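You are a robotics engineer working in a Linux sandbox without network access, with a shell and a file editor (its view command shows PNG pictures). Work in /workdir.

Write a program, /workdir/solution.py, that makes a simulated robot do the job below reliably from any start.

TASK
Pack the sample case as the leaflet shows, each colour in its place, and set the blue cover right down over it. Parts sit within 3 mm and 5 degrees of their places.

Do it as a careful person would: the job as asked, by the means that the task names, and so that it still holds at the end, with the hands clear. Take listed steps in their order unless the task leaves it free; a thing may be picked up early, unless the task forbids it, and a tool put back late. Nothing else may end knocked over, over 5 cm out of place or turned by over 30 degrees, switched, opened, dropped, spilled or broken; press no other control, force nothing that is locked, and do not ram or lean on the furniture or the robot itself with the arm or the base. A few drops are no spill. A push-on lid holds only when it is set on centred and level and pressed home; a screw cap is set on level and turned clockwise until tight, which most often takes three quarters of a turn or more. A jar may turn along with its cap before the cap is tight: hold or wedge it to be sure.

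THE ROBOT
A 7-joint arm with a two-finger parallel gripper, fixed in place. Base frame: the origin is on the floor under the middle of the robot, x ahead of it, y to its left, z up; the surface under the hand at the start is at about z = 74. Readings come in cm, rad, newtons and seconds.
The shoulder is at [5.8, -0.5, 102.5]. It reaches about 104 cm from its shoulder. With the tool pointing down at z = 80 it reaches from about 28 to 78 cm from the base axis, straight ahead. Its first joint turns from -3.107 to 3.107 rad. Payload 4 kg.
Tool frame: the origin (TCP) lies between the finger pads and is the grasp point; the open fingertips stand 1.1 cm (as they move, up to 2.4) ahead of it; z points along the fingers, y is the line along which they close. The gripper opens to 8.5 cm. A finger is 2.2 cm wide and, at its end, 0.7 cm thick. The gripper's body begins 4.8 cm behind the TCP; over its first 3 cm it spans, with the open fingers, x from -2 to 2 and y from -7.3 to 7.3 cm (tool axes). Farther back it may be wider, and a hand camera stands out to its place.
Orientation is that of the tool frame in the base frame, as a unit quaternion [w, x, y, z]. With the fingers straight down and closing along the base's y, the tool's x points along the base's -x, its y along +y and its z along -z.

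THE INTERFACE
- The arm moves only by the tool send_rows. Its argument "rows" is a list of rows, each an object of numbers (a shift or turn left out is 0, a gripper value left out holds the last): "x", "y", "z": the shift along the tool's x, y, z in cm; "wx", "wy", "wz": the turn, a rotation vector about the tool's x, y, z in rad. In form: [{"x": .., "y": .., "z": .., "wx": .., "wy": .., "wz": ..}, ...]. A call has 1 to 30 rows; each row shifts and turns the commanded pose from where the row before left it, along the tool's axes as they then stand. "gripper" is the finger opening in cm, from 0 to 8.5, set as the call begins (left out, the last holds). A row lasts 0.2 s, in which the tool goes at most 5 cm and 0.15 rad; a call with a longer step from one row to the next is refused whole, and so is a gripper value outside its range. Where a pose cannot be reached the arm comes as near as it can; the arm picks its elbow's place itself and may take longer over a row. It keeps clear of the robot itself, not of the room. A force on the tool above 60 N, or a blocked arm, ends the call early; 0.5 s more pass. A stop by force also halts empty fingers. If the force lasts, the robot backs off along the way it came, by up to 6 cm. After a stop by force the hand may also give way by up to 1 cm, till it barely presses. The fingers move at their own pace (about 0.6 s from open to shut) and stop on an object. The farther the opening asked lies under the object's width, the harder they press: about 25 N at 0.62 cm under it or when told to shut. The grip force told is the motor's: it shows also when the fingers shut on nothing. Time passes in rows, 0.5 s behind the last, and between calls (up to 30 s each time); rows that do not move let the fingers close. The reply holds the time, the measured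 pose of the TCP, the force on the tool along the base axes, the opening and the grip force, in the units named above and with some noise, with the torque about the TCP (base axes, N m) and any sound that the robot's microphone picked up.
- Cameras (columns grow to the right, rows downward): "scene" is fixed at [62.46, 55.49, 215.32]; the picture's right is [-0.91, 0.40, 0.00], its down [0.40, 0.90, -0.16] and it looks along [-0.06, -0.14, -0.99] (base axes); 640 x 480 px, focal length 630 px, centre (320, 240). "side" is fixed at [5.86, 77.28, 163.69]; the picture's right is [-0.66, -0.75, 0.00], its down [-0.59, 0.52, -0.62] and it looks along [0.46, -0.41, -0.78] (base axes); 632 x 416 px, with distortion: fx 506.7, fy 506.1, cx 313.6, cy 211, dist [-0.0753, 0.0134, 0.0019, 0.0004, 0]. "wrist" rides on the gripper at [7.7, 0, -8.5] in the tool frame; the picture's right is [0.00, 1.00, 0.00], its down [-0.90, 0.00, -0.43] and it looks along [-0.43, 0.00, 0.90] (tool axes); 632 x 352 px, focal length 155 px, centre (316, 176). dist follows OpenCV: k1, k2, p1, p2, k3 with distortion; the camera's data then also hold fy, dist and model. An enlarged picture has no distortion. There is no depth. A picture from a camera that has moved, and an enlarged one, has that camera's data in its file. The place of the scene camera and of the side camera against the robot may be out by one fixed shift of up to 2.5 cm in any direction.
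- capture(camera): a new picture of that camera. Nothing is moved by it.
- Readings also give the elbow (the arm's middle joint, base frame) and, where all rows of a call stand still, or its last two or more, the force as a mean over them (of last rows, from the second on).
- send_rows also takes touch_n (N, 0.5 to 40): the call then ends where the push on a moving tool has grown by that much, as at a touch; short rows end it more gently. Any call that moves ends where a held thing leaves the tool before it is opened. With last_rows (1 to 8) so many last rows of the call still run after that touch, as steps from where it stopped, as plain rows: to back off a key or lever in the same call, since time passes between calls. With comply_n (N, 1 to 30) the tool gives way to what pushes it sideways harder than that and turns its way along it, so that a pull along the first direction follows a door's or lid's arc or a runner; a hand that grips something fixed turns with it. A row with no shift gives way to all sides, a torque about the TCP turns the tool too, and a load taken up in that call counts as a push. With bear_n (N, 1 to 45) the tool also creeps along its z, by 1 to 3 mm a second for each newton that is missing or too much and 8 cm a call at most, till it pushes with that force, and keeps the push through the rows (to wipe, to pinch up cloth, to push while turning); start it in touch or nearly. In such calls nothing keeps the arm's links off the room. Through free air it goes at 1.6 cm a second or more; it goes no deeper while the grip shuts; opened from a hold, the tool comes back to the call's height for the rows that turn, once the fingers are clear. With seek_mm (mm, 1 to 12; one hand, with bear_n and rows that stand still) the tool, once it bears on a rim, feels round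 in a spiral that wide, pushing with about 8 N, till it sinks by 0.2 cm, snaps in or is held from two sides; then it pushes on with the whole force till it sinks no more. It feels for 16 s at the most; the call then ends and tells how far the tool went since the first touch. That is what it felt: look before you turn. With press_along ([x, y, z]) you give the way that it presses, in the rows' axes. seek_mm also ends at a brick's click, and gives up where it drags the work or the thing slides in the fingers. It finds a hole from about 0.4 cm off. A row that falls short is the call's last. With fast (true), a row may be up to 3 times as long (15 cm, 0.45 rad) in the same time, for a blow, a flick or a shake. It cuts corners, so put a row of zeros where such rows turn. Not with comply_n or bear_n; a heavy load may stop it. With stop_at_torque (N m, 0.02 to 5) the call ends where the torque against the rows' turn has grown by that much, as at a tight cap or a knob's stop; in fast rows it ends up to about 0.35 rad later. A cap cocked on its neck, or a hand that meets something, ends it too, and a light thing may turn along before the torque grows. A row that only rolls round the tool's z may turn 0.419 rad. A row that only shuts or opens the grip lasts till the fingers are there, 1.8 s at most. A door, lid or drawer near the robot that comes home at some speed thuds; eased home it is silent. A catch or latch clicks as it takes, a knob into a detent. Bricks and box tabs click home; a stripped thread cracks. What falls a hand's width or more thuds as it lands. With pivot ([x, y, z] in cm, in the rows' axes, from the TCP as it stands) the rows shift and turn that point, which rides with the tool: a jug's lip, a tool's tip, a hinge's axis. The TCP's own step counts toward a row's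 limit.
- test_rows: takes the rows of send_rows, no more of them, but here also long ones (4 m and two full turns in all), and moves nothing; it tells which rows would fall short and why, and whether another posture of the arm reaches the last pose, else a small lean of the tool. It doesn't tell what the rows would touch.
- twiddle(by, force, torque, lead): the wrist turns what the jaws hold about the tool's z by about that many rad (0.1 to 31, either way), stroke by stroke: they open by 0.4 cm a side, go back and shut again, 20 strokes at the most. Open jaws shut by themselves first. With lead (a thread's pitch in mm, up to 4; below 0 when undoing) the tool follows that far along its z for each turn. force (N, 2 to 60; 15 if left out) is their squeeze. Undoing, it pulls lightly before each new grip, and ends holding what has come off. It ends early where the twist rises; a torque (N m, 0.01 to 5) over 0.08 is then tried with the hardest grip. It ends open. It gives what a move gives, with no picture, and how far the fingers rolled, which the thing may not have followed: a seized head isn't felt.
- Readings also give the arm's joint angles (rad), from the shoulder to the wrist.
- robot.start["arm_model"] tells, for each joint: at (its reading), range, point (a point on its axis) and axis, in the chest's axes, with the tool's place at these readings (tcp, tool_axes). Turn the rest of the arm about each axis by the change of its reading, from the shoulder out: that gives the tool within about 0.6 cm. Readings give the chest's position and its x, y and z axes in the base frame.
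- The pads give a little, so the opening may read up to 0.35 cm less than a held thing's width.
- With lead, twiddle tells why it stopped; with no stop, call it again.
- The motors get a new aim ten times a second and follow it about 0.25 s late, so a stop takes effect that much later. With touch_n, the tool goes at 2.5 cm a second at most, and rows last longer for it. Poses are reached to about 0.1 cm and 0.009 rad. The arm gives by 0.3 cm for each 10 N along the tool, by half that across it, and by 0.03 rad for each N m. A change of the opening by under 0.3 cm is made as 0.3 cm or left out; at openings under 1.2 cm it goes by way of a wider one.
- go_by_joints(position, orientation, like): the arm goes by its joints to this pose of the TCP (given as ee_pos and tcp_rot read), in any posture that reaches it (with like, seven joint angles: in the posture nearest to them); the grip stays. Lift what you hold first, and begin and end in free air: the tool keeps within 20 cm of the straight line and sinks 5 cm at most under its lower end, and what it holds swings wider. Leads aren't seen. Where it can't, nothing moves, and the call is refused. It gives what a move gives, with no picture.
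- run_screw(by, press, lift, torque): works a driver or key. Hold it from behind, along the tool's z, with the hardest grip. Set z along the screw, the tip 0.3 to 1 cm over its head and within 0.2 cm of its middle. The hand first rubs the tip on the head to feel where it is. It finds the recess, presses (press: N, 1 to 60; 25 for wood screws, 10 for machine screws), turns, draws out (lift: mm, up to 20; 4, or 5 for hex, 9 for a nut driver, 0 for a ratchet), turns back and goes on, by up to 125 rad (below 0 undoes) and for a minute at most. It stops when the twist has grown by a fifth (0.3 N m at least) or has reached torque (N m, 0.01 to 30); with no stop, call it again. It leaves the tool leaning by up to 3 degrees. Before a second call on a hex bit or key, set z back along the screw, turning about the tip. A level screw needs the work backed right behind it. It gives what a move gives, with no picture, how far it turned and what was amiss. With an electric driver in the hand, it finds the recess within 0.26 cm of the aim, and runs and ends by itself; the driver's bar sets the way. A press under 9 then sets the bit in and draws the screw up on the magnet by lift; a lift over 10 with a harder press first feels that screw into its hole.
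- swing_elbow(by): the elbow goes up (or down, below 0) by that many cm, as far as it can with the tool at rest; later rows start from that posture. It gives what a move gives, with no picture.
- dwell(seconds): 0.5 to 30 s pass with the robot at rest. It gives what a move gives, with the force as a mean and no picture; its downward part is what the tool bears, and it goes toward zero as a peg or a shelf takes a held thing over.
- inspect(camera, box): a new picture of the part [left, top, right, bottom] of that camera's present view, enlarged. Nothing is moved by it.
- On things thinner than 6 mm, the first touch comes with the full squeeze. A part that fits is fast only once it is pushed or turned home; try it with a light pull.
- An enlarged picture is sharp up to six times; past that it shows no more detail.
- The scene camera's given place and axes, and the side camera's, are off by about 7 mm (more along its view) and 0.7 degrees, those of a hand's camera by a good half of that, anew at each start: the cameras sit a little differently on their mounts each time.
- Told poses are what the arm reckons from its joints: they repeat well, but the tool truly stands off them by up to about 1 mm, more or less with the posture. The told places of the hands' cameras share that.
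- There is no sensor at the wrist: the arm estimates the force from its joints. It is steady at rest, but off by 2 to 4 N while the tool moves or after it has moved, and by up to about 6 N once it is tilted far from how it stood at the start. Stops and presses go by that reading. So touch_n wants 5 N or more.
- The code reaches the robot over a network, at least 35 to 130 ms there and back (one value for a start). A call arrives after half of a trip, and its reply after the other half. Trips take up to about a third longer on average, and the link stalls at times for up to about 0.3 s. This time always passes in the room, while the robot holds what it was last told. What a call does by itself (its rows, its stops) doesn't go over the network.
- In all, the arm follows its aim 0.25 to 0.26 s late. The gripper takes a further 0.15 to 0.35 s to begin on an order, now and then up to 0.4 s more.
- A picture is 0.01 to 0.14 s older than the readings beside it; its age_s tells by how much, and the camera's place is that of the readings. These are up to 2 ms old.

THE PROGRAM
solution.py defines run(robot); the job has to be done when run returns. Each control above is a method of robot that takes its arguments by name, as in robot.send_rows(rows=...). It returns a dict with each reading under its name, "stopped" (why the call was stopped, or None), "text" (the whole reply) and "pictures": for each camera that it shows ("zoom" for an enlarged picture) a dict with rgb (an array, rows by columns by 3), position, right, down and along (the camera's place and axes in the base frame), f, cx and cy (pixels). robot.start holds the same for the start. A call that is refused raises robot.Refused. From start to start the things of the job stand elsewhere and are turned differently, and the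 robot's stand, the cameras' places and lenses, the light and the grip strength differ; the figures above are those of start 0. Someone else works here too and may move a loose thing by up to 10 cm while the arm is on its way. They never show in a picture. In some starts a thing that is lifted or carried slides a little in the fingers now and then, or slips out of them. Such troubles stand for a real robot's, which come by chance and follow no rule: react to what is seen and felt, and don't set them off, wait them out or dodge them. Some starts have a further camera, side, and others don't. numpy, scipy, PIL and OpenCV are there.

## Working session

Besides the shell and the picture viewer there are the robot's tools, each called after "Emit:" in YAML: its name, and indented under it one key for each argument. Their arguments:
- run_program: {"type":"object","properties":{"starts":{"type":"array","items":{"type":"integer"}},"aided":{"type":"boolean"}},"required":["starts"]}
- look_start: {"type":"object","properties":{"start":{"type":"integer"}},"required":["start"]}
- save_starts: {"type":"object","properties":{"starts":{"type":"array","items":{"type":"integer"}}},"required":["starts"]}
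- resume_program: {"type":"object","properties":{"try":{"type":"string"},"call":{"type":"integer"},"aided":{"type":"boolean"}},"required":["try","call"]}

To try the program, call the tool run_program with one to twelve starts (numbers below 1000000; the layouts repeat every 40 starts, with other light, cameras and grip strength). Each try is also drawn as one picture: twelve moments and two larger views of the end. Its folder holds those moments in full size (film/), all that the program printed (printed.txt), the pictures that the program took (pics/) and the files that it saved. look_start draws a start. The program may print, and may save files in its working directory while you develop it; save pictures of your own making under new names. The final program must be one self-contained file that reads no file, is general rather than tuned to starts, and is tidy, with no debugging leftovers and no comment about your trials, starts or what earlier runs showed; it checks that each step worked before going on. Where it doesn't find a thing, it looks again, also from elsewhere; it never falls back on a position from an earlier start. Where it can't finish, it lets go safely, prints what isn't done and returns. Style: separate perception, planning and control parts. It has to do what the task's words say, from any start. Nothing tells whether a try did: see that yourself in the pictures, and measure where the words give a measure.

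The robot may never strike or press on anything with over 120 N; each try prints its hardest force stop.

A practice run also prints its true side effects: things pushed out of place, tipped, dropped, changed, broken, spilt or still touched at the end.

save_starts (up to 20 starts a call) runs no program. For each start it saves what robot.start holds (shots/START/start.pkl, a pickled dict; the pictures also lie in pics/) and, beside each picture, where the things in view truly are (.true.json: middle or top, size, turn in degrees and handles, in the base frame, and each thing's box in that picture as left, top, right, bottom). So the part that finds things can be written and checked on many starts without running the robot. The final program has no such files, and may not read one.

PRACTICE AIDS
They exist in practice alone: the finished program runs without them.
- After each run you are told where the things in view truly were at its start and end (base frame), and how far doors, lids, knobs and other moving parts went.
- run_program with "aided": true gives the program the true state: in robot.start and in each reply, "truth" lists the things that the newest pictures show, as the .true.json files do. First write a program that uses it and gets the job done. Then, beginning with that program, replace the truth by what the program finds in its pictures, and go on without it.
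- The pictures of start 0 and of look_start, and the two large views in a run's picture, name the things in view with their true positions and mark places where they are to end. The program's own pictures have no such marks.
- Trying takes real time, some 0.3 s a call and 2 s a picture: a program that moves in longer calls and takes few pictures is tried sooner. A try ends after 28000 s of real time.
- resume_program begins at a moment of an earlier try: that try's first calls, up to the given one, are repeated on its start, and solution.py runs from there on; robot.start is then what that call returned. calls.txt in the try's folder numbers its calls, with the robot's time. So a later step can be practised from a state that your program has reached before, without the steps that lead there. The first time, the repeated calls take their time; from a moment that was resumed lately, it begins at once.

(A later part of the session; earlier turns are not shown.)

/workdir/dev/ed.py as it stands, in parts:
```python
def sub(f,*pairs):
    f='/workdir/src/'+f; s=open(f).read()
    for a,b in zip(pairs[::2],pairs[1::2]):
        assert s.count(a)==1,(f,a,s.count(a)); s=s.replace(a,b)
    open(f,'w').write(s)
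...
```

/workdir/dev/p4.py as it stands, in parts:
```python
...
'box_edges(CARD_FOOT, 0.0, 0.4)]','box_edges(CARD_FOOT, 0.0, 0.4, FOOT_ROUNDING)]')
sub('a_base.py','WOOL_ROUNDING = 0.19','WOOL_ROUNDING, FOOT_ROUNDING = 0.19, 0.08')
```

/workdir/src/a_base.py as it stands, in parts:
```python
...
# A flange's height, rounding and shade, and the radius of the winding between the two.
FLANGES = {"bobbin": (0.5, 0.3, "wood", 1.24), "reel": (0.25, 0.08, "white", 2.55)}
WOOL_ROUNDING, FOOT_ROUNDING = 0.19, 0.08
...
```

```bash
cd /workdir && cat src/g_control.py src/h_job.py
```

```text
# =============================================================================
# Control
# =============================================================================


class Hand:
    """Moves the tool and takes pictures. Keeps track of the pose that was last commanded."""
    ROW_KEYS = ("x", "y", "z", "wx", "wy", "wz")

    def __init__(self, robot, arm):
        self.robot, self.arm = robot, arm
        self.reading = robot.start
        self.mount_error = np.zeros(6)
        # The camera's told pose is finer than the tool's; the tool's is kept in step with it.
        self.shift, self.skew = np.zeros(3), np.eye(3)
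        self.aim = self.frame
        self.lens = robot.start["pictures"]["wrist"]
        self.size = np.array(self.lens["rgb"].shape[1::-1])
        self.window = [int(v) for v in np.tile(self.size, 2) * (0.25, 0.06, 0.75, 0.56)]

    @property
    def frame(self):
        w, x, y, z = self.reading["tcp_rot"]
        return pose(self.reading["ee_pos"] + self.shift,
                    self.skew @ Rotation.from_quat([x, y, z, w]).as_matrix())

    @property
    def opening(self):
        return float(np.clip(self.reading["width"], 0.0, 8.5))

    def elbow_up(self):
        apart = wrap(self.reading["joint angles"] - self.arm.joints(self.frame)[0])
        return np.abs(apart).max() < 1.0

    def _rows(self, frames):
        return [dict(zip(self.ROW_KEYS, map(float, step_between(a, b))))
                for a, b in zip([self.aim, *frames], frames)]

    def _send(self, frames, **options):
        self.reading = self.robot.send_rows(rows=self._rows(frames), **options)
        if self.reading["stopped"]:
            self.aim = self.frame
        else:
            self.aim = frames[-1]
        if "left the tool" in (self.reading["stopped"] or ""):
            raise Trouble("what the fingers held has slipped out")
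        return self.reading["stopped"]

    def _settle_aim(self):
        error = step_between(self.aim, self.frame)
        astray = np.linalg.norm(error[:3]) > 0.4 or np.linalg.norm(error[3:]) > 0.03
        self.aim = nudged(self.aim, error * (1.0 if astray else 0.4))
        if np.linalg.norm(error[:3]) > 1.5:
            raise Trouble("the arm fell short")

    def can_follow(self, frames):
        frames = frames[::-1][::int(np.ceil(len(frames) / 30))][::-1]
        return "would fall short" not in self.robot.test_rows(rows=self._rows(frames))["text"]

    def follow(self, frames, **options):
        """Go through frames in free air."""
        for first in range(0, len(frames), 30):
            stopped = self._send(frames[first:first + 30], **options)
            if stopped:
                raise Trouble(stopped)
            if first + 30 >= len(frames) or np.abs(self.aim - self.frame).max() > 1.5:
                self._settle_aim()

    def go(self, target, stride=2.0, **options):
        self.follow(line(self.aim, target, stride), **options)

    def feel(self, target, force, stride):
        """Go straight to target and tell whether something was touched on the way."""
        start = self.aim
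        frames = line(start, target, stride)
        for first in range(0, len(frames), 30):
            if self._send(frames[first:first + 30], touch_n=force):
                way = unit(target[:3, 3] - start[:3, 3])
                gone = (self.frame[:3, 3] - start[:3, 3]) @ way
                self.aim = pose(start[:3, 3] + gone * way, target[:3, :3])
                if np.linalg.norm(self.aim[:3, 3] - self.frame[:3, 3]) > 0.3:
                    self.aim = self.frame
                return True
        if np.abs(self.aim - self.frame).max() < 0.15:
            self._settle_aim()
        return False

    def seek(self, force, width_mm):
        """Bear down, and feel round in a spiral till the held thing sinks into its seat."""
        self._send([self.aim] * 3, bear_n=force, seek_mm=width_mm,
                   press_along=(-UP @ self.aim[:3, :3]).tolist())
        self.aim = self.frame

    def wait(self, seconds):
        self.reading = self.robot.dwell(seconds=seconds)

    def grip(self, opening):
        self._send([self.aim], gripper=float(opening))

    def swing_to(self, target):
        """Go to target by the joints, which also brings the elbow up."""
        x, y, z, w = Rotation.from_matrix(self.skew.T @ target[:3, :3]).as_quat()
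        try:
            self.reading = self.robot.go_by_joints(
                position=(target[:3, 3] - self.shift).tolist(),
                orientation=[float(w), float(x), float(y), float(z)],
                like=self.arm.joints(target)[0].tolist())
        except self.robot.Refused as refusal:
            raise Trouble(str(refusal))
        self.aim = target
        self._settle_aim()
        if self.reading["stopped"]:
            raise Trouble(self.reading["stopped"])

    def picture(self, points=None, box=None):
        """A picture from the hand camera, enlarged to the points or the box if given."""
        if points is not None:
            box = self._box_round(points)
        if box is None:
            picture = self.robot.capture(camera="wrist")["pictures"]["wrist"]
        else:
            picture = self.robot.inspect(camera="wrist", box=box)["pictures"]["zoom"]
        view = View(picture, self.mount_error, self.opening)
        before = self.frame
        shift, skew = view.hand[:3, 3] - before[:3, 3], (view.hand @ inverse(before))[:3, :3]
        self.shift, self.skew = self.shift + shift, skew @ self.skew
        self.aim = pose(self.aim[:3, 3] + shift, skew @ self.aim[:3, :3])
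        return view

    def _box_round(self, points):
        lens, size = self.lens, self.size
        local = place(inverse(nudged(self.frame @ MOUNT, self.mount_error)), points)
        pixels = [lens["cx"], lens["cy"]] + lens["f"] * local[:, :2] / np.maximum(local[:, 2:], 0.1)
        low, high = np.clip(pixels.min(0) - 5, 0, size), np.clip(pixels.max(0) + 5, 0, size)
        extent = size * np.clip(((high - low) / size).max(), 1 / 6, 1)
        corner = np.clip((low + high - extent) / 2, 0, size - extent)
        return [int(round(v)) for v in (*corner, *(corner + extent))]


class Pilot:
    """Takes the hand, and the thing it holds, about the table and clear of everything."""

    def __init__(self, hand, scene):
        self.hand, self.arm, self.scene = hand, hand.arm, scene
        self.held, self.grasp = None, None

    def held_frame(self):
        return self.hand.frame @ inverse(self.grasp.hand)

    def _skin(self):
        skin = hand_skin(self.hand.opening)
        if self.held:
            load = place(inverse(self.grasp.hand), skin_of(self.held.shape.solids, 2.0))
            skin = np.vstack([skin, load])
        return skin

    def floor(self):
        """The height above which the hand and its load pass over everything but the leaflet."""
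        tops = [self.scene.table + (7.0 if self.held is self.scene.cover else 9.2)]
        tops += [corners_of([solid])[:, 2].max()
                 for solid in self.scene.solids(self.scene.leaflet, self.held)]
        return max(tops) + 1.5

    def over(self, frame):
        return aloft(frame, self._skin(), self.floor())

    def rise(self):
        top = self.over(self.hand.aim)
        if top[2, 3] > self.hand.aim[2, 3] + 0.3:
            self.hand.follow(eased(self.hand.aim, top))

    def travel(self, target):
        """Go up, and over everything, to the place above target."""
        hand, target = self.hand, self.over(target)
        self.rise()
        if np.abs(target - hand.aim).max() < 0.01:
            return
        if hand.elbow_up():
            for frames in islice(routes(self.arm, hand.aim, target, self._skin(),
                                        self.scene.solids(self.held), self.floor()), 5):
                if hand.can_follow(frames):
                    hand.follow(frames + [target])
                    return
        lookout = self.scene.table + LOOKOUT
        for lift in (1.0, 0.7, 0.4):
            stop = raised(hand.aim, lift * max(0.0, lookout - hand.aim[2, 3]))
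            frames = line(hand.aim, self.arm.drawn_in(stop, 62), 2.0)
            if hand.can_follow(frames):
                hand.follow(frames)
                break
        stops = [self.arm.drawn_in(raised(target, lift * max(0.0, lookout - target[2, 3])), 62)
                 for lift in (1.0, 0.7, 0.4)]
        hand.swing_to(next((stop for stop in stops if self.arm.ease(stop) > 0), stops[-1]))
        hand.go(target)

    def look_at(self, points, distance, facing=UP, spin=np.pi):
        """Bring the hand camera in front of the points and take a picture of them."""
        for frame in viewpoints(self.arm, points, distance, self.scene.solids(self.held),
                                self.floor() + 1.0, facing, spin):
            self.travel(frame)
            return self.hand.picture(points)
        raise Trouble("there is no place to look from")


# =============================================================================
# The job
# =============================================================================


class Scout:
    """Goes and looks: keeps the scene up to date."""
    # Radius, azimuth from the middle of the work area and tilt (degrees) of the places to look from.
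    SURVEY = [(40, 17, 0), (40, -38, 0), (62, -38, -22), (62, -9, -22), (62, 20, -22)]
    WIDER = [(62, 48, -22), (42, 62, 0), (50, 5, 0), (50, -22, 0), (42, -80, 0), (62, -66, -22)]

    def __init__(self, pilot, overhead):
        self.pilot, self.hand, self.arm, self.scene = pilot, pilot.hand, pilot.arm, pilot.scene
        eye, along = np.array(overhead["position"]), np.array(overhead["along"])
        self.heading = self.arm.polar(eye + along * (NOMINAL_TABLE - eye[2]) / along[2])[1]

    def _view_from(self, radius, offset, tilt):
        azimuth = self.heading + np.radians(offset)
        self.pilot.travel(pose(self.arm.point(radius, azimuth, self.scene.table + LOOKOUT),
                               hand_axes(azimuth + np.pi, np.radians(tilt))))
        return self.hand.picture(box=self.hand.window)

    def survey(self):
        """Find all things, and on the way find out how the hand camera really sits."""
        scene, wider = self.scene, list(self.WIDER)
        views = [self._view_from(*stop) for stop in self.SURVEY]

        def find(things, slack):
            missing = scene.search_all(views, things, slack)
            while missing and wider:
                views.append(self._view_from(*wider.pop(0)))
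                missing = scene.search_all(views[-1:], missing, slack)

        find([scene.leaflet, scene.case, scene.cover, scene.rack], 0.7)
        if scene.case.frame is None or scene.leaflet.frame is None:
            raise Trouble("the case or the leaflet was not found")
        self._calibrate(views)
        for thing in (scene.leaflet, scene.cover, scene.rack):
            if thing.frame is not None:
                scene.search(views, thing, corners_of(thing.solids()).mean(0), 14.0)
        find(scene.parts, 0.05)
        scene.area = ConvexHull(corners_of(scene.solids())[:, :2]).equations

    def _calibrate(self, survey_views):
        case, views = self.scene.case, []
        for side, spin in ((1.2, 4.4), (-1.2, 1.9), (np.pi, np.pi), (0.0, 1.0), (2.4, 5.2)):
            azimuth = self.arm.polar(case.frame[:3, 3])[1] + np.pi + side
            facing = unit(UP + 0.55 * np.array([np.cos(azimuth), np.sin(azimuth), 0]))
            views.append(self.pilot.look_at(corners_of(case.solids()), 27.0, facing, spin))
            before = case.frame
            if not self.scene.search(views[-1:], case, case.frame[:3, 3], 3.0, 0.7):
                self.find_again(case, 0.7)
            if np.linalg.norm(case.frame[:2, 3] - before[:2, 3]) > 2.0:
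                views, survey_views = views[-1:], []
        found = calibrate(views + survey_views, self.scene)
        if found is None:
            raise Trouble("the hand camera could not be calibrated")
        self.hand.mount_error, case.frame, _ = found
        self.scene.table = case.frame[2, 3]
        for view in survey_views:
            view.correct(self.hand.mount_error)

    def read_leaflet(self):
        for distance, rise, spin in ((36, 0.4, np.pi), (30, 0.0, 2.4), (42, 0.9, 3.9)):
            sheet = self.scene.leaflet.frame @ SHEET_ON_EASEL
            views = [self.pilot.look_at(place(sheet, rectangle((40, 21), (0, -2, 0))), distance,
                                        unit(sheet[:3, 2] + rise * UP), spin)]
            for size, middle in (((26, 6), (4, 5.5, 0)), ((12, 8), (-13, -8, 0))):
                views.append(self.hand.picture(place(sheet, rectangle(size, middle))))
            if self.scene.read_leaflet(views):
                return
            self.scene.search(views[:1], self.scene.leaflet, sheet[:3, 3], 25.0)
        raise Trouble("the leaflet could not be read")

    def _wide_views(self, thing):
        """Views round the place where the thing was last known, then of the whole table."""
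        if thing.frame is not None:
            last = np.r_[corners_of(thing.solids()).mean(0)[:2], self.scene.table]
            for distance, spin in ((30, np.pi), (42, 1.7), (42, 4.6)):
                yield self.pilot.look_at(last + 0.45 * distance * spokes(8), distance, UP, spin)
        for stop in self.SURVEY + self.WIDER:
            yield self._view_from(*stop)

    def _look_closely(self, thing, point):
        size = 18.0 if thing is self.scene.cover else 7.5
        azimuth = self.arm.polar(point)[1] + np.pi
        views = [self.pilot.look_at(point + size * spokes(8), 15 + size, unit(UP + 0.6 * np.array(
            [np.cos(azimuth + side), np.sin(azimuth + side), 0]) * slant), spin)
            for side, slant, spin in ((0, 0, np.pi), (1.2, 1, 4.2), (-1.2, 1, 2.1))]
        return self.scene.search_fallen(views, thing, point)

    def find_again(self, thing, slack=0.05):
        """Search till the thing is found. One that can be carried may lie anywhere and anyhow."""
        scene, checked = self.scene, []
        thing.lost = True
        for view in self._wide_views(thing):
            if thing.kind not in SIZES:
                if scene.search([view], thing, slack=slack):
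                    return
                continue
            if (thing.frame is not None and scene.can_rest(thing, thing.frame)
                    and scene.share_in_view(view, thing) > 0.5 and scene.confirm(view, thing)):
                return
            for point in scene.suspects(view, thing)[:2]:
                if all(np.linalg.norm(point - other) > 4.0 for other in checked):
                    checked.append(point)
                    if self._look_closely(thing, point + UP):
                        return
        raise Trouble(f"the {thing} was not found")

    def check_round(self, thing, middle):
        """From above the thing, see that it and its loose neighbours are where they were."""
        scene = self.scene
        view = self.hand.picture(middle + (16 if thing is scene.cover else 9) * spokes(8))
        moved = [other for other in (scene.case, scene.cover, *scene.parts)
                 if other is not thing and not other.lost and not other.packed
                 and clearance(middle, other.solids()) < 10
                 and scene.share_in_view(view, other) > 0.6 and not scene.confirm(view, other)]
        if not scene.confirm(view, thing):
            moved.append(thing)
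        for other in moved:
            other.lost = not scene.search([view], other, other.frame[:3, 3], 14.0, sure=0.65)
        if moved:
            raise Trouble(f"the {moved[0]} has moved")

    def check_packed(self, things):
        """Look at the case from both ends. A thing not seen in its place is no longer packed."""
        scene, case, views = self.scene, self.scene.case, []
        for side in (-1, 1):
            facing = unit(UP + 0.5 * side * case.frame[:3, 0] - 0.3 * case.frame[:3, 1])
            views.append(self.pilot.look_at(corners_of(case.solids() + things[-1].solids()),
                                            30.0, facing))
        if scene.cover not in things and not any([scene.confirm(view, case) for view in views]):
            case.lost = True
            raise Trouble("the case has moved")
        for thing in things:
            if not scene.seated(views, thing):
                thing.packed, thing.lost = False, True


class Handler:
    """Picks things up and sets them down."""

    def __init__(self, pilot, planner, scout):
        self.pilot, self.planner, self.scout = pilot, planner, scout
        self.hand, self.scene = pilot.hand, pilot.scene

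    def _holds(self):
        width = self.pilot.grasp.width
        return abs(self.hand.opening - width + 0.1) < min(0.45, width / 2)

    def _see_hold(self, *also):
        """Picture the held thing and the points. Tells the view, and whether the hold is sound."""
        pilot, thing = self.pilot, self.pilot.held
        thing.frame = pilot.held_frame()
        view = self.hand.picture(np.vstack([corners_of(thing.solids()), *also]))
        result = self.scene.in_hand(view, thing, pilot.grasp)
        sound = self._holds() and result.support > 0.35
        if sound:
            thing.frame = result.frame
            pilot.grasp = replace(pilot.grasp, hand=inverse(result.frame) @ view.hand)
        return view, sound

    def _check_hold(self, *also):
        view, sound = self._see_hold(*also)
        if not sound:
            raise Trouble(f"the {self.pilot.held} is not held as it should be")
        return view

    def take(self, thing, grasp, frame):
        """Pick a thing up. frame is the one of its equivalent frames that the grasp is meant for."""
        hand, pilot = self.hand, self.pilot
        thing.frame = frame
        pilot.rise()
        hand.grip(grasp.approach)
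        pilot.travel(frame @ grasp.hand)
        self.scout.check_round(thing, place(frame, grasp.contact))
        target = thing.frame @ grasp.hand
        above = aloft(target, finger_skin(grasp.approach),
                      corners_of(thing.solids())[:, 2].max() + 0.8)
        hand.go(raised(target, hand.aim[2, 3] - target[2, 3]))
        if hand.feel(above, 12, 0.5) or hand.feel(target, 10, 0.3):
            raise Trouble(f"the fingers met something on their way to the {thing}")
        hand.grip(0.0)
        hold = centred(inverse(hand.frame) @ thing.frame, grasp)
        pilot.held, pilot.grasp = thing, replace(grasp, hand=inverse(hold))
        if not self._holds():
            self.let_go()
            raise Trouble(f"the fingers missed the {thing}")
        pilot.rise()

    def let_go(self):
        pilot = self.pilot
        pilot.held.frame, pilot.held = pilot.held_frame(), None
        self.hand.grip(min(max(pilot.grasp.release, self.hand.opening + 0.4), 8.5))
        pilot.rise()

    def _stance(self, frames):
        """Of the frames for the held thing, the one that suits the hand best."""
        pilot = self.pilot
        _, frame = self.planner.best_stance(pilot.held, pilot.grasp, frames)
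        if frame is None:
            raise Trouble(f"the {pilot.held} cannot be set down as it is held")
        return frame

    def _approach(self, holder, seat):
        """Bring the held thing over its seat, with the holder freshly seen. Tells the way to sit."""
        pilot, scene, thing = self.pilot, self.scene, self.pilot.held
        for _ in range(4):
            goal = self._stance(equivalents(thing.kind, holder.frame @ seat))
            stop, before = pilot.over(goal @ pilot.grasp.hand), holder.frame
            pilot.travel(self.planner.sidelong(thing, pilot.grasp, stop)
                         if thing is scene.cover else stop)
            view = self._check_hold(corners_of(holder.solids()))
            if not (scene.confirm(view, holder)
                    or scene.search([view], holder, holder.frame[:3, 3], 14.0)):
                self.scout.find_again(holder)
            seat = inverse(before) @ goal
            target = pilot.over(holder.frame @ seat @ pilot.grasp.hand)
            if np.abs(target - stop).max() < 0.4:
                pilot.travel(target)
                return seat
        raise Trouble(f"the {thing} could not be brought over its place")

    def _lower_into(self, holder, seat, depth, search_mm):
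        """Lower the held thing by depth into its seat. Tells whether it went in."""
        hand, pilot, scene = self.hand, self.pilot, self.scene

        def target(height):
            return raised(holder.frame @ seat, height) @ pilot.grasp.hand

        def gap():
            return pilot.held_frame()[2, 3] - (holder.frame @ seat)[2, 3]

        if hand.feel(target(depth + 0.6), 12, 0.5):
            return False
        view = self._check_hold(place(holder.frame @ seat, 5.0 * spokes(8) + depth * UP))
        if pilot.held is not scene.cover and not scene.refine(view, holder):
            return False
        hand.go(target(depth + 0.35))
        hand.feel(target(-0.2), 8, 0.1)
        if gap() > SEATED:
            hand.seek(8, search_mm)
        return gap() < 2 * SEATED

    def insert(self, holder, seat, depth):
        """Set the held thing into its seat, which is given in the holder's frame, and let go."""
        thing = self.pilot.held
        for search_mm in (2, 3, 4):
            seat = self._approach(holder, seat)
            if self._lower_into(holder, seat, depth, search_mm):
                self.let_go()
                thing.frame = holder.frame @ seat
                return
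        raise Trouble(f"the {thing} would not go into its place")

    def set_down(self, frames):
        """Stand the held thing on the table, in the one of the frames that suits best."""
        goal = self._stance(frames)
        self.pilot.travel(goal @ self.pilot.grasp.hand)
        self._see_hold()
        self.put_down(goal @ self.pilot.grasp.hand)

    def put_down(self, target):
        """Lower the hand toward target till the held thing stands on something, and let go."""
        if not self.hand.feel(raised(target, 1.0), 10, 0.4):
            self.hand.feel(raised(target, -0.3), 7, 0.1)
        self.let_go()

    def free_hand(self, into_rack=True):
        """Get rid of what is held: a card goes back into the rack, anything else onto the table."""
        pilot, thing = self.pilot, self.pilot.held
        self.hand.wait(1.0)
        if self.hand.opening < min(0.45, pilot.grasp.width / 2):
            thing.lost = True
            self.let_go()
        elif into_rack and thing.kind == "card" and not self.scene.rack.lost:
            self.insert(self.scene.rack, self.scene.free_rack_seat(), RACK[2] - RACK_FLOOR)
        else:
            self.set_down(self.planner.parking(thing, pilot.grasp))


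class Job:
    """Does what is due, step by step, till the case is packed and covered."""
    PATIENCE = 18       # steps in a row that may pass without one more thing being packed

    def __init__(self, robot):
        self.scene, self.hand = Scene(), Hand(robot, Arm(robot.start))
        self.planner, self.pilot = Planner(self.hand.arm, self.scene), Pilot(self.hand, self.scene)
        self.scout = Scout(self.pilot, robot.start["pictures"]["scene"])
        self.handler = Handler(self.pilot, self.planner, self.scout)
        self.failures = (Trouble, robot.Refused)
        self.setbacks = 0

    def _move_aside(self, thing):
        *plan, stop = self.planner.stopover(thing, self.scene.case.frame @ thing.seat_in_case())
        self.handler.take(thing, *plan)
        self.handler.set_down(equivalents(thing.kind, stop, True))

    def _pack(self, thing):
        scene, seat = self.scene, thing.seat_in_case()
        plan = self.planner.transfer(thing, scene.case.frame @ seat)
        if plan is None:
            self._move_aside(thing)
            return
        self.handler.take(thing, *plan)
        self.handler.insert(scene.case, seat, PEG[2] if thing.kind == "reel" else BLOCK[2])
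        thing.packed = True
        if thing is not scene.cover:
            view = self.hand.picture(corners_of(scene.case.solids() + thing.solids()))
            if scene.confirm(view, scene.case) and scene.seated([view], thing):
                return
        self.scout.check_packed([thing])

    def _step(self):
        scene, scout, cover = self.scene, self.scout, self.scene.cover
        lost = [thing for thing in (scene.case, cover, *scene.parts) if thing.lost]
        if scene.area is None:
            scout.survey()
        elif any(part.seat is None for part in scene.parts):
            scout.read_leaflet()
        elif self.pilot.held:
            self.handler.free_hand(into_rack=self.setbacks < 2)
        elif lost:
            scout.find_again(lost[0])
        elif cover.frame[2, 3] > scene.table + 0.6:
            self._move_aside(cover)
        else:
            if all(part.packed for part in scene.parts):
                scout.check_packed(scene.parts)
            if not any(part.lost for part in scene.parts):
                self._pack(scene.still_to_pack()[0])

    def _attempt(self, step):
        try:
            step()
            self.setbacks = 0
        except self.failures as failure:
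            print(f"Setback: {failure}.")
            self.setbacks += 1

    def work(self):
        fewest, idle = len(self.scene.still_to_pack()), 0
        while fewest and idle < self.PATIENCE:
            self._attempt(self._step)
            left = len(self.scene.still_to_pack())
            fewest, idle = min(fewest, left), 0 if left < fewest else idle + 1

    def withdraw(self):
        """Set down whatever is still held, and take the open hand up and away."""
        pilot, hand = self.pilot, self.hand
        if pilot.held:
            self._attempt(self.handler.free_hand)
        if pilot.held:
            drop = corners_of(pilot.held.shape.solids) @ pilot.held_frame()[2, :3]
            lowest = pilot.held_frame()[2, 3] + drop.min()
            self._attempt(lambda: self.handler.put_down(raised(hand.aim, self.scene.table - lowest)))
        if not pilot.held:
            self._attempt(pilot.rise)
            self._attempt(lambda: hand.grip(8.5))


def run(robot):
    job = Job(robot)
    try:
        job.work()
    finally:
        job.withdraw()
        left = job.scene.still_to_pack()
        print(f"Not in place: {', '.join(map(str, left))}." if left
              else "The case is packed and covered.")
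```

```bash
cd /workdir && cat dev/trace.py dev/build.sh dev/ed.py dev/lib.py dev/t14.py dev/sum.py; ls runs dev
```

```text
# ---------------- development trace (not part of the final program) ----------------
import pickle,time,traceback,io,sys
np.set_printoptions(precision=3,suppress=True,linewidth=200)
_T=open('trace.txt','w'); _PICS=[]; _S={'truth':{},'t':0,'packer':None,'n':0}
def _log(*a): print(*a,file=_T,flush=True)
def _tname(t): return {'bobbin':f'{t.colour} silk bobbin','card':f'{t.colour} wool card','reel':f'{t.colour} braid reel','case':'sample case','cover':'case cover'}.get(t.kind)
def _terr(t):
    tr=_S['truth'].get(_tname(t))
    if tr is None or t.frame is None: return ''
    h={'bobbin':2.6,'card':2.8,'reel':1.0,'case':2.5,'cover':4.6}[t.kind]
    return f"truth-err {place(t.frame,(0,0,h))-tr['centre']} tilt {tr['tilt']}"
_View=View
class View(_View):
    def __init__(s,picture,mount_error=np.zeros(6),opening=None):
        _View.__init__(s,picture,mount_error,opening); s.n=len(_PICS); P=_S['packer']
        _PICS.append(dict(pic={k:(cv2.imencode('.png',v)[1] if k=='rgb' else v) for k,v in picture.items()},mount=mount_error,opening=opening,fits=[],truth=dict(_S['truth']),
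            things=[(t.kind,t.colour,t.frame,t.seat,t.packed) for t in P.scene.things],table=P.scene.table,held=P.pilot.held and (str(P.pilot.held),P.pilot.grasp.__dict__)))
        _log(f'  picture {s.n} zoom {s.focal/155:.1f}')
def _wrap(cls,name,show):
    f=getattr(cls,name)
    def g(self,*a,**k):
        t0=time.process_time()
        r=f(self,*a,**k); show(self,a,k,r,time.process_time()-t0); return r
    setattr(cls,name,g)
def _pre(cls,name,show):
    f=getattr(cls,name)
    def g(self,*a,**k): show(self,a,k); return f(self,*a,**k)
    setattr(cls,name,g)
_q=lambda r:'FAIL' if not r else f'sup {r.support:.2f} view {r.in_view:.2f} col {r.colour:.2f}'
_fit=fit
def fit(views,shape,frame,spread,others=(),reach=.4,anchor=None):
    r=_fit(views,shape,frame,spread,others,reach,anchor); _S['last']=r
    for v in views:
        p,_,_,seen=v.outline(shape.moved(r.frame),[*others,*v.screens]); _PICS[v.n]['fits'].append((v.project(p[seen]).astype('f2'),r.support))
    return r
_wrap(Scene,'search',lambda s,a,k,r,t:_log('  search',a[1],_q(r),_terr(a[1]) if r else '',f'{t:.1f}s'))
def _confirm(f):
    def g(s,view,thing,*a,**k):
        b=thing.frame; r=f(s,view,thing,*a,**k); _log('  confirm',thing,_q(r),_q(_S['last']) if not r else step_between(b,thing.frame),_terr(thing)); return r
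    return g
Scene.confirm=_confirm(Scene.confirm); Scene.refine=_confirm(Scene.refine)
_wrap(Scene,'search_fallen',lambda s,a,k,r,t:_log('  fallen',a[1],_q(r),_terr(a[1]) if r else '',f'lean {lean_of(r.frame):.2f}' if r else '',f'{t:.1f}s'))
_wrap(Scene,'in_hand',lambda s,a,k,r,t:_log('  in_hand',a[1],_q(r),step_between(a[0].hand@inverse(a[2].hand),r.frame),_terr(Thing(a[1].kind,a[1].colour,r.frame)),f'{t:.1f}s'))
_wrap(Scene,'read_leaflet',lambda s,a,k,r,t:_log('  leaflet',r,[(str(p),p.seat) for p in s.parts]))
_gr=lambda r:r and f"cost {r[0].cost:.2f} (array([{np.degrees(hand_angles(r[0].hand)[0]):.0f}, {np.degrees(hand_angles(r[0].hand)[1]):.0f}, 0])) {r[0].contact} w{r[0].width}"
_wrap(Planner,'stopover',lambda s,a,k,r,t:_log('STOPOVER',a[0],_gr(r),r[2][:3,3],round(lean_of(r[2]),1),f'{t:.1f}s'))
_wrap(Planner,'transfer',lambda s,a,k,r,t:_log('PLAN',a[0],_gr(r) or 'cost inf ',f'{t:.1f}s'))
_cal=calibrate
def calibrate(*a): r=_cal(*a); _log('calibrate',r and (r[0],r[1][:3,3],r[2:])); return r
def _sent(s,a,k,r,t):
    R=s.reading; e=step_between(a[0][-1],s.frame); e=np.r_[a[0][-1][:3,:3]@e[:3],a[0][-1][:3,:3]@e[3:]]
    _log(f"    #{_S['n']} t{R['time']:.1f} rows {len(a[0])} {({x:y for x,y in k.items() if x!='press_along'}) or ''} at {s.frame[:3,3].round(2)} err {e} F {np.round(R['wrist_force'],1)} w {R['width']}",(r or '')[:70],*[l for l in R['text'].split('\n') if 'sound' in l.lower() or 'heard' in l.lower()])
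_wrap(Hand,'_send',_sent)
_wrap(Hand,'swing_to',lambda s,a,k,r,t:_log('    swing',s.frame[:3,3],s.reading['joint angles']))
_wrap(Hand,'can_follow',lambda s,a,k,r,t:r or _log('    cannot follow'))
_wrap(Scene,'seated',lambda s,a,k,r,t:_log('  seated',a[1],r,_q(_S['last']),step_between(s.case.frame@a[1].seat_in_case(),a[1].frame),_terr(a[1])))
for _c,_n in product((Handler,Scout),('take','insert','let_go','find_again','survey','read_leaflet','set_down','free_hand','check_packed')):
    if hasattr(_c,_n): _pre(_c,_n,lambda s,a,k,n=_n:_log(n.upper(),*[x for x in a if isinstance(x,Thing)]))
_pre(Job,'__init__',lambda s,a,k:_S.update(packer=s))
_pre(Trouble,'__init__',lambda s,a,k:_log('TROUBLE',*a))
class _Robot:
    def __init__(s,r): s._r=r
    def __getattr__(s,n):
        f=getattr(s._r,n)
        if not callable(f) or n=='Refused': return f
        def g(**k):
            r=f(**k); _S['n']+=1
            if r.get('truth') and r.get('pictures'): _S['truth']={t['name']:t for t in r['truth']}
            return r
        return g
_run=run
def run(robot):
    t0=time.time()
    try: _run(_Robot(robot))
    except Exception: _log(traceback.format_exc()); print(traceback.format_exc()[-300:])
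    finally: pickle.dump(_PICS,open('pics.pkl','wb')); _log('END real',round(time.time()-t0),'cpu',round(time.process_time()))
#!/bin/bash
# usage: build.sh [extra files...]
cd /workdir; cat src/*.py "$@" > solution.py; python3 -c "import ast;ast.parse(open('/workdir/solution.py').read())" && wc -l solution.py
def sub(f,*pairs):
    f='/workdir/src/'+f; s=open(f).read()
    for a,b in zip(pairs[::2],pairs[1::2]):
        assert s.count(a)==1,(f,a,s.count(a)); s=s.replace(a,b)
    open(f,'w').write(s)
def cut(f,a,b,new):
    f='/workdir/src/'+f; s=open(f).read(); i=s.index(a); j=s.index(b,i) if b else len(s)
    open(f,'w').write(s[:i]+new+s[j:])
import sys,pickle,glob,json,time; sys.path.insert(0,'/workdir/dev')
from util import *
import os
for _f in sorted(glob.glob('/workdir/src/*.py')): exec(compile(open(_f).read(),_f,'exec'))
np.set_printoptions(precision=3,suppress=True,linewidth=170)
def truth0(s):
    R={}
    for f in glob.glob(f'/workdir/shots/{s}/pics/*.true.json'):
        T=json.load(open(f)); T=T if isinstance(T,list) else T.get('things',T)
        R.update({t['name']:t for t in T})
    return R
def tname(t):
    return {'bobbin':f'{t.colour} silk bobbin','card':f'{t.colour} wool card','reel':f'{t.colour} braid reel','case':'sample case','cover':'case cover','leaflet':'leaflet'}[t.kind]
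def img(v): return np.ascontiguousarray((v.colours*255).clip(0,255).astype('u1'))
def draw(im,v,shape,others=(),col=(0,255,0),k=1):
    p,n,c,seen=v.outline(shape,others)
    for u,ok in zip(v.project(p),seen):
        if abs(u).max()<3000: cv2.circle(im,tuple(int(x) for x in (u*k-.5)*16),12,col if ok else (255,0,255),-1,cv2.LINE_AA,4)
    return im
def tframe(t): return upright([*t['centre'][:2],t['foot_top_z'][0]],np.radians(t['yaw']))
def dimfit(items,build,p0,free,reach=.15,iters=6,pose_free=(0,1,5),verbose=True):
    """items: [(views,frame,others)], build(p)->Shape with stable row order. Fits named dims."""
    p=dict(p0); F=[it[1] for it in items]
    def pts(v,sh):
        points,along,side,rounding,contrast=np.split(sh.edges,[3,6,9,10],axis=1)
        sight=points-v.eye; ac=np.cross(along,sight); span=np.linalg.norm(ac,axis=1,keepdims=True)
        ac=unit(ac)*np.sign((ac*side).sum(1,keepdims=True)); g=np.clip(rounding/span,0,.9)
        return points+rounding*(np.sqrt(1-g*g)*ac-g*unit(sight-(sight*along).sum(1)[:,None]*along))
    for it in range(iters):
        M=[]; sh=build(p); rc=reach*(1-.7*it/iters)
        for k,(V,_,oth) in enumerate(items):
            s=sh.moved(F[k])
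            for v in V:
                P,N,C,seen=v.outline(s,[*oth,*v.screens]); seen&=v.frames(P)
                if seen.sum()<5: continue
                A=pts(v,s); idx=np.array([np.abs(A-q).sum(1).argmin() for q in P[seen]])
                off,ok=find_edges(v,P[seen],N[seen],C[seen],max(2,rc*v.pixels_per_cm(P[seen].mean(0))))
                M.append((k,v,idx[ok],(v.project(P[seen])+off[:,None]*N[seen])[ok],N[seen][ok]))
        n=len(pose_free)
        def fr(z,k): d=np.zeros(6); d[list(pose_free)]=z[len(free)+n*k:len(free)+n*k+n]; return nudged(F[k],d)
        def res(z):
            s=build({**p,**dict(zip(free,z))}); S=[s.moved(fr(z,k)) for k in range(len(F))]
            return np.concatenate([((v.project(pts(v,S[k])[i])-q)*N).sum(1) for k,v,i,q,N in M]+[3*(z[:len(free)]-[p0[f] for f in free]),z[len(free):]])
        r=least_squares(res,np.r_[[p[f] for f in free],np.zeros(n*len(F))],loss='cauchy',f_scale=.6)
        p.update(zip(free,r.x)); F=[fr(r.x,k) for k in range(len(F))]
    if verbose: print({k:round(float(p[k]),3) for k in free},'med px',np.median(abs(r.fun)).round(2),len(r.fun))
    return p,F
def load(s):
    if s==2:
        L=pickle.load(open('/workdir/runs/007_start2/log.pkl','rb')); TR=truth0(2)
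        V=[View(l[2]['pictures']['zoom'],opening=l[1]['width']) for l in L[:17]]; C=V[:7]
    else:
        LOG,TR=pickle.load(open(f'/workdir/runs/009_start{s}/log.pkl','rb'))
        V=C=[View(p,opening=8.5) for t,p in LOG if t in('calib','survey')]
    sc=Scene(); sc.case.frame=tframe(TR['sample case'])
    m,Cf,e=calibrate(C,sc)
    for v in V: v.correct(m)
    for th in sc.things:
        if tname(th) in TR if th.kind not in('rack','leaflet') else 0: th.frame=tframe(TR[tname(th)])
    sc.case.frame=Cf
    return V,sc,TR
ORDER={'bobbin':['blue','yellow','red','green','orange','purple'],'card':['brown','cream','teal','pink'],'reel':['green','red']}
def true_scene(s):
    TR=truth0(s); sc=Scene()
    for th in sc.things:
        if th.kind!='rack' and tname(th) in TR: th.frame=tframe(TR[tname(th)])
        if th.kind in ORDER: th.seat=ORDER[th.kind].index(th.colour)
    sc.leaflet.frame=pickle.load(open('/workdir/dev/leaflets.pkl','rb'))[s]
    P=np.array([c.frame[:3,3] for c in sc.parts if c.kind=='card' and c.frame is not None]); d=P[-1]-P[0]
    sc.rack.frame=upright([*P.mean(0)[:2],74],np.arctan2(d[1],d[0]))
    return sc,Arm(pickle.load(open(f'/workdir/shots/{s}/start.pkl','rb')))
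# in-hand fits on saved pictures: false alarms, and simulated slides
from lib import *
import lib
def items(runs):
    for r in runs:
        P=pickle.load(open(r+'/pics.pkl','rb')); first=None; cnt=0
        for n,p in enumerate(P):
            if not p['held']: first=None; continue
            if first is None or first[0]!=p['held'][0]: first=p['held']; cnt=0
            cnt+=1
            if cnt>2: continue
            pic=dict(p['pic']); pic['rgb']=cv2.imdecode(pic['rgb'],1)
            v=View(pic,p['mount'],p['opening']); name=first[0].split(); sc=Scene(); sc.table=p['table']
            for t,(k,c,f,seat,packed) in zip(sc.things,p['things']): t.frame,t.seat,t.packed,t.lost=f,seat,packed,f is None
            th=next(t for t in sc.things if str(t)==first[0]); g=Grasp(**first[1])
            if (v.hand@inverse(g.hand))[2,3]<75.5 or p['opening']<.3: continue
            yield r[-10:],n,v,sc,th,g
if __name__=='__main__':
    runs=sys.argv[1:] or glob.glob('/workdir/runs/01[67]_start*')
    R={}
    for r,n,v,sc,th,g in items(runs):
        base=v.hand@inverse(g.hand); res=sc.in_hand(v,th,g); e=step_between(base,res.frame)
        R.setdefault((th.kind,'none'),[]).append(np.r_[np.hypot(*e[:2]),abs(e[2]),np.hypot(*e[3:5]),res.support])
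        if np.hypot(*e[3:5])>.02 or abs(e[2])>.1: print('false',r,n,th,e,round(res.support,2))
        else: base=res.frame
        pads=pose(place(base,g.contact),v.hand[:3,:3])
        for name,d in (('z3',(0,0,-.3,0,0,0)),('z6',(0,0,-.6,0,0,0)),('x4',(.4,0,0,0,0,0)),('t4',(0,0,0,0,.07,0)),('t-4',(0,0,0,0,-.07,0)),('t10z',(0,0,-.5,0,.17,0))):
            wrong=nudged(pads,np.array(d,float))@inverse(pads)@base
            res=sc.in_hand(v,th,replace(g,hand=inverse(wrong)@v.hand)); e=step_between(base,res.frame)
            R.setdefault((th.kind,name),[]).append(np.r_[np.hypot(*e[:2]),abs(e[2]),np.hypot(*e[3:5]),res.support])
    for k in sorted(R): a=np.array(R[k]); print(k,len(a),'median',np.median(a,0),'p90',np.percentile(a[:,:3],90,0),'minsup',a[:,3].min().round(2))
# short summary of runs: sum.py rundir...
import sys,re
for d in sys.argv[1:]:
    L=open(d+'/trace.txt').read().split('\n'); out=[]; cur=''
    for i,l in enumerate(L):
        if l.startswith('PLAN'):
            m=re.match(r'PLAN (.*) cost (\S+) (?:\(array\(\[\s*(\S+),\s*(\S+),)?',l); out.append(' |'+''.join(w[:2] for w in m[1].split())+(f'({m[4]})' if m[4] and abs(float(m[4]))>20 else '')+('e' if m[3] and abs(float(m[3]))>45 else ''))
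        elif 'seek_mm' in l: out.append('s')
        elif l.startswith(('TROUBLE','STOPOVER','FIND_AGAIN','FREE_HAND','  fallen')): out.append(f'\n    L{i+1} '+l[:130]+' ')
        elif 'swing' in l and out: out.append('~')
        elif 'seated' in l and 'False' in l: out.append(f'\n    L{i+1} '+l[:170]+'\n   ')
        elif l.startswith(('END','Traceback')) or 'Error' in l: out.append(' '+l[:100])
    print(d,''.join(out))
dev:
build.sh
collect1.py
core0.py
e1.py
e2.py
e3.py
e4.py
ed.py
exp1.py
geo0.py
geo1.py
geo2.py
geo3.py
geo4.py
kin_test.py
leaf.py
leaflets.pkl
lib.py
mock.py
mockall.sh
mont.py
out
ov.py
ovz.py
p1.py
p2.py
p3.py
p4.py
show_log.py
stat.py
stat2.py
sum.py
t1.py
t10.py
t11.py
t12.py
t13.py
t14.py
t15.py
t16.py
t2.py
t3.py
t4.py
t5.py
t6.py
t7.py
t8.py
t9.py
tile.py
trace.py
util.py
x1.py

runs:
002_start1
004_start2
005_start2
006_start2
007_start2
008_start2
009_start1
009_start28
009_start31
010_start0
011_start0
012_start0
013_start0
014_start0
015_start0
015_start1
016_start0
016_start1
016_start2
017_start1
017_start2
017_start4
```

```bash
cd /workdir && cat > dev/p5.py <<'EOF'
from ed import *
sub('a_base.py','{"bobbin": (0.5, 0.3, "wood", 1.24), "reel": (0.25, 0.08, "white", 2.55)}','{"bobbin": (0.52, 0.2, "wood", 1.23), "reel": (0.2, 0.05, "white", 2.5)}')
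EOF
cd dev && python3 p5.py && time python3 t14.py 2>&1 | cut -c1-170; python3 sum.py ../runs/016_start* ../runs/017_start* | cut -c1-260
```

```text
false 017_start4 44 brown card [-0.091  0.058 -0.348  0.003  0.016 -0.009] 0.94
false 017_start4 52 teal card [ 0.223  0.048  0.122  0.001  0.013 -0.011] 0.94
false 017_start4 53 teal card [ 0.224  0.019  0.141  0.003  0.008 -0.003] 0.95
false 017_start4 56 pink card [-0.144  0.029 -0.552  0.001  0.03  -0.004] 0.87
false 017_start4 57 pink card [-0.13   0.077 -0.558  0.011  0.022 -0.002] 0.91
false 017_start4 72 cream card [-0.043 -0.015  0.206  0.031  0.006 -0.001] 1.0
false 017_start4 78 cover [-0.022  0.001  0.119  0.004 -0.008 -0.003] 0.91
false 017_start2 34 purple bobbin [ 0.085  0.    -0.362  0.     0.002  0.   ] 0.91
false 017_start2 35 purple bobbin [ 0.024  0.007 -0.243  0.001 -0.003  0.   ] 0.95
false 017_start2 49 teal card [-0.076  0.005 -0.323 -0.002  0.001 -0.002] 1.0
false 017_start2 52 pink card [-0.223  0.047  0.116  0.006 -0.001 -0.004] 1.0
false 017_start2 69 pink card [-0.006  0.126  0.362  0.07   0.002 -0.003] 0.78
false 017_start2 70 pink card [-0.003  0.099  0.308  0.054  0.001 -0.004] 0.8
false 017_start2 76 cover [-0.029  0.024 -0.272  0.002  0.003 -0.   ] 1.0
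false 017_start1 19 blue bobbin [ 0.16   0.028 -0.041 -0.002 -0.041 -0.   ] 0.91
false 016_start0 30 green bobbin [-0.018  0.023 -0.096  0.002  0.021  0.   ] 0.96
false 016_start0 60 pink card [-0.188  0.022  0.076  0.003  0.026 -0.002] 1.0
false 016_start1 20 yellow bobbin [-0.122  0.051 -0.097  0.005  0.031  0.   ] 0.77
false 016_start1 50 brown card [-0.111  0.022  0.138 -0.004  0.001 -0.017] 0.94
false 016_start1 61 teal card [-0.198  0.017  0.145 -0.006  0.013 -0.016] 1.0
false 016_start1 66 pink card [-0.18   0.045  0.121  0.001  0.006 -0.007] 1.0
('bobbin', 'none') 46 median [0.034 0.001 0.003 0.895] p90 [0.095 0.022 0.006] minsup 0.67
('bobbin', 't-4') 46 median [0.028 0.063 0.004 0.898] p90 [0.194 0.23  0.052] minsup 0.68
('bobbin', 't10z') 46 median [0.031 0.077 0.005 0.881] p90 [0.203 0.297 0.042] minsup 0.65
('bobbin', 't4') 46 median [0.03  0.065 0.005 0.897] p90 [0.312 0.248 0.067] minsup 0.6
('bobbin', 'x4') 46 median [0.035 0.06  0.003 0.877] p90 [0.306 0.209 0.056] minsup 0.65
('bobbin', 'z3') 46 median [0.035 0.102 0.004 0.888] p90 [0.188 0.297 0.031] minsup 0.65
('bobbin', 'z6') 46 median [0.038 0.07  0.006 0.858] p90 [0.143 0.542 0.03 ] minsup 0.65
('card', 'none') 29 median [0.084 0.076 0.005 0.933] p90 [0.225 0.351 0.03 ] minsup 0.78
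('card', 't-4') 29 median [0.199 0.082 0.069 0.872] p90 [0.352 0.316 0.07 ] minsup 0.74
('card', 't10z') 29 median [0.275 0.266 0.084 0.912] p90 [0.742 0.568 0.17 ] minsup 0.7
('card', 't4') 29 median [0.218 0.119 0.054 0.943] p90 [0.274 0.357 0.07 ] minsup 0.75
('card', 'x4') 29 median [0.177 0.145 0.01  0.917] p90 [0.429 0.367 0.093] minsup 0.65
('card', 'z3') 29 median [0.101 0.298 0.007 0.933] p90 [0.207 0.325 0.058] minsup 0.72
('card', 'z6') 29 median [0.095 0.267 0.007 0.889] p90 [0.249 0.6   0.075] minsup 0.76
('cover', 'none') 4 median [0.044 0.062 0.005 0.963] p90 [0.067 0.226 0.008] minsup 0.91
('cover', 't-4') 4 median [0.025 0.082 0.005 0.969] p90 [0.035 0.226 0.008] minsup 0.91
('cover', 't10z') 4 median [0.024 0.08  0.004 0.968] p90 [0.033 0.224 0.008] minsup 0.91
('cover', 't4') 4 median [0.023 0.078 0.004 0.968] p90 [0.033 0.226 0.008] minsup 0.91
('cover', 'x4') 4 median [0.022 0.08  0.005 0.964] p90 [0.033 0.226 0.008] minsup 0.89
('cover', 'z3') 4 median [0.02  0.08  0.005 0.969] p90 [0.032 0.227 0.008] minsup 0.91
('cover', 'z6') 4 median [0.022 0.081 0.004 0.964] p90 [0.032 0.226 0.008] minsup 0.91
('reel', 'none') 19 median [0.052 0.003 0.001 0.911] p90 [0.084 0.006 0.003] minsup 0.78
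('reel', 't-4') 19 median [0.064 0.058 0.007 0.899] p90 [0.135 0.143 0.014] minsup 0.8
('reel', 't10z') 19 median [0.068 0.071 0.006 0.909] p90 [0.131 0.134 0.012] minsup 0.81
('reel', 't4') 19 median [0.059 0.06  0.008 0.899] p90 [0.132 0.142 0.013] minsup 0.8
('reel', 'x4') 19 median [0.023 0.024 0.002 0.898] p90 [0.101 0.085 0.01 ] minsup 0.78
('reel', 'z3') 19 median [0.062 0.065 0.007 0.899] p90 [0.132 0.137 0.013] minsup 0.81
('reel', 'z6') 19 median [0.066 0.072 0.006 0.903] p90 [0.129 0.131 0.012] minsup 0.82
../runs/016_start0  |blbos |yebos |rebo |grbo |orbo |pubo |brcas |crca |tecas |picas |grre
    L402 TROUBLE the case is not under the green reel  |grre
    L438 TROUBLE the case is not under the green reel  |grre
    L474 TROUBLE the case is not under the green reel  |grre
    L510 TROUBLE the case is not under the green reel  |grre
    L546 TROUBLE the case is not under the green reel  |grre
    L565 TROUBLE the green reel has moved 
    L567 TROUBLE the green reel could not be put in its place  Traceback (most recent call last): END real 615 cpu 34
../runs/016_start1  |blbo |yebo |rebo |grbo |orbos |pubo
    L235 TROUBLE the case is not under the purple bobbin  |pubos |brca |crcas |tecas |picas |grre
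    L448 TROUBLE the case is not under the green reel  |grre
    L484 TROUBLE the case is not under the green reel  |grre
    L520 TROUBLE the case is not under the green reel  |grre
    L556 TROUBLE the case is not under the green reel  |grre
    L592 TROUBLE the case is not under the green reel  |grre
    L628 TROUBLE the case is not under the green reel 
    L641 TROUBLE the green reel could not be put in its place  Traceback (most recent call last): END real 721 cpu 37
../runs/016_start2  |blbos |yebo(-25) |rebo |grbos |orbo(-25)s |pubos |brca
    L256 FIND_AGAIN cream card 
    L272 TROUBLE the cream card has moved  |brca~ |crca(-25)e
    L318 TROUBLE the cream card has moved  |crcae
    L328 FIND_AGAIN cream card 
    L337 TROUBLE the cream card has moved  |crcae
    L350 TROUBLE the cream card is not held as it should be  |crcae
    L366 TROUBLE the cream card is not held as it should be  |crca(-25)e
    L382 TROUBLE the cream card is not held as it should be  |crcae
    L398 TROUBLE the cream card is not held as it should be 
    L403 TROUBLE the cream card could not be put in its place  Traceback (most recent call last): END real 447 cpu 55
../runs/017_start1  |blbo
    L64 TROUBLE what the fingers held has slipped out 
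    L65 FREE_HAND 
    L68 FIND_AGAIN blue bobbin 
    L77   fallen blue bobbin sup 0.85 view 1.00 col 1.00 truth-err [-0.008 -0.016 -0.119] tilt 90 lean 1.53 1.6s  |blbo
    L79 STOPOVER blue bobbin cost 4.35 (array([180, -75, 0])) [0.  0.  2.6] w2.5 [74.   0.  75.3] 1.6 2.7s  |blbo(-45)
    L117 FIND_AGAIN case 
    L121 TROUBLE what the fingers held has slipped out 
    L122 FREE_HAND 
    L125 FIND_AGAIN blue bobbin 
    L148   fallen blue bobbin FAIL   0.0s 
    L157   fallen blue bobbin FAIL   0.0s 
    L168 TROUBLE there is no place to look from 
    L169 FIND_AGAIN blue bobbin 
    L192   fallen blue bobbin FAIL   0.0s 
    L205 TROUBLE the blue bobbin was not found 
    L206 FIND_AGAIN blue bobbin 
    L229   fallen blue bobbin FAIL   0.0s 
    L238   fallen blue bobbin FAIL   0.0s 
    L249 TROUBLE the blue bobbin was not found 
    L250 FIND_AGAIN blue bobbin 
    L273   fallen blue bobbin FAIL   0.0s 
    L282   fallen blue bobbin FAIL   0.0s 
    L293 TROUBLE the blue bobbin was not found 
    L294 FIND_AGAIN blue bobbin 
    L317   fallen blue bobbin FAIL   0.0s 
    L326   fallen blue bobbin FAIL   0.0s 
    L337 TROUBLE the blue bobbin was not found 
    L338 FIND_AGAIN blue bobbin 
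    L361   fallen blue bobbin FAIL   0.0s 
    L370   fallen blue bobbin FAIL   0.0s 
    L381 TROUBLE there is no place to look from 
    L382 FIND_AGAIN blue bobbin 
    L405   fallen blue bobbin FAIL   0.0s 
    L414   fallen blue bobbin FAIL   0.0s 
    L425 TROUBLE the blue bobbin was not found 
    L426 FIND_AGAIN blue bobbin 
    L449   fallen blue bobbin FAIL   0.0s 
    L458   fallen blue bobbin FAIL   0.0s 
    L469 TROUBLE the blue bobbin was not found 
    L470 FIND_AGAIN blue bobbin 
    L493   fallen blue bobbin FAIL   0.0s 
    L502   fallen blue bobbin FAIL   0.0s 
    L513 TROUBLE the blue bobbin was not found 
    L514 FIND_AGAIN blue bobbin 
    L537   fallen blue bobbin FAIL   0.0s 
    L546   fallen blue bobbin FAIL   0.0s 
    L557 TROUBLE the blue bobbin was not found  END real 644 cpu 54
../runs/017_start2  |blbo |yebo(-25) |rebo |grbos |orbo(-25) |puboss |brca |crca |teca |pica |grre |rere
    L441   seated pink card False sup 0.91 view 0.70 col 0.96 [-0.014 -0.138 -0.273 -0.018 -0.    -0.004] truth-err [-0.028 -0.021 -0.193] tilt 0
   
    L445 FIND_AGAIN pink card ~ |picae
    L458 TROUBLE the pink card has moved 
    L459 FIND_AGAIN pink card  |picae |co(-35)~~ END real 513 cpu 39
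../runs/017_start4  |blbo |yeboss |reboss |grboss |orbos |pubo |brca |crca |tecas |pica |grre |rere
    L477   seated cream card False sup 0.97 view 0.70 col 0.67 [-0.025 -0.031 -0.052 -0.085 -0.     0.   ] truth-err [ 0.132  0.053 -0.07 ] tilt 3
   
    L480 FIND_AGAIN cream card  |crcae~ |co(-30)~ END real 606 cpu 36
real	0m23.417s
user	0m22.971s
sys	0m0.339s
```

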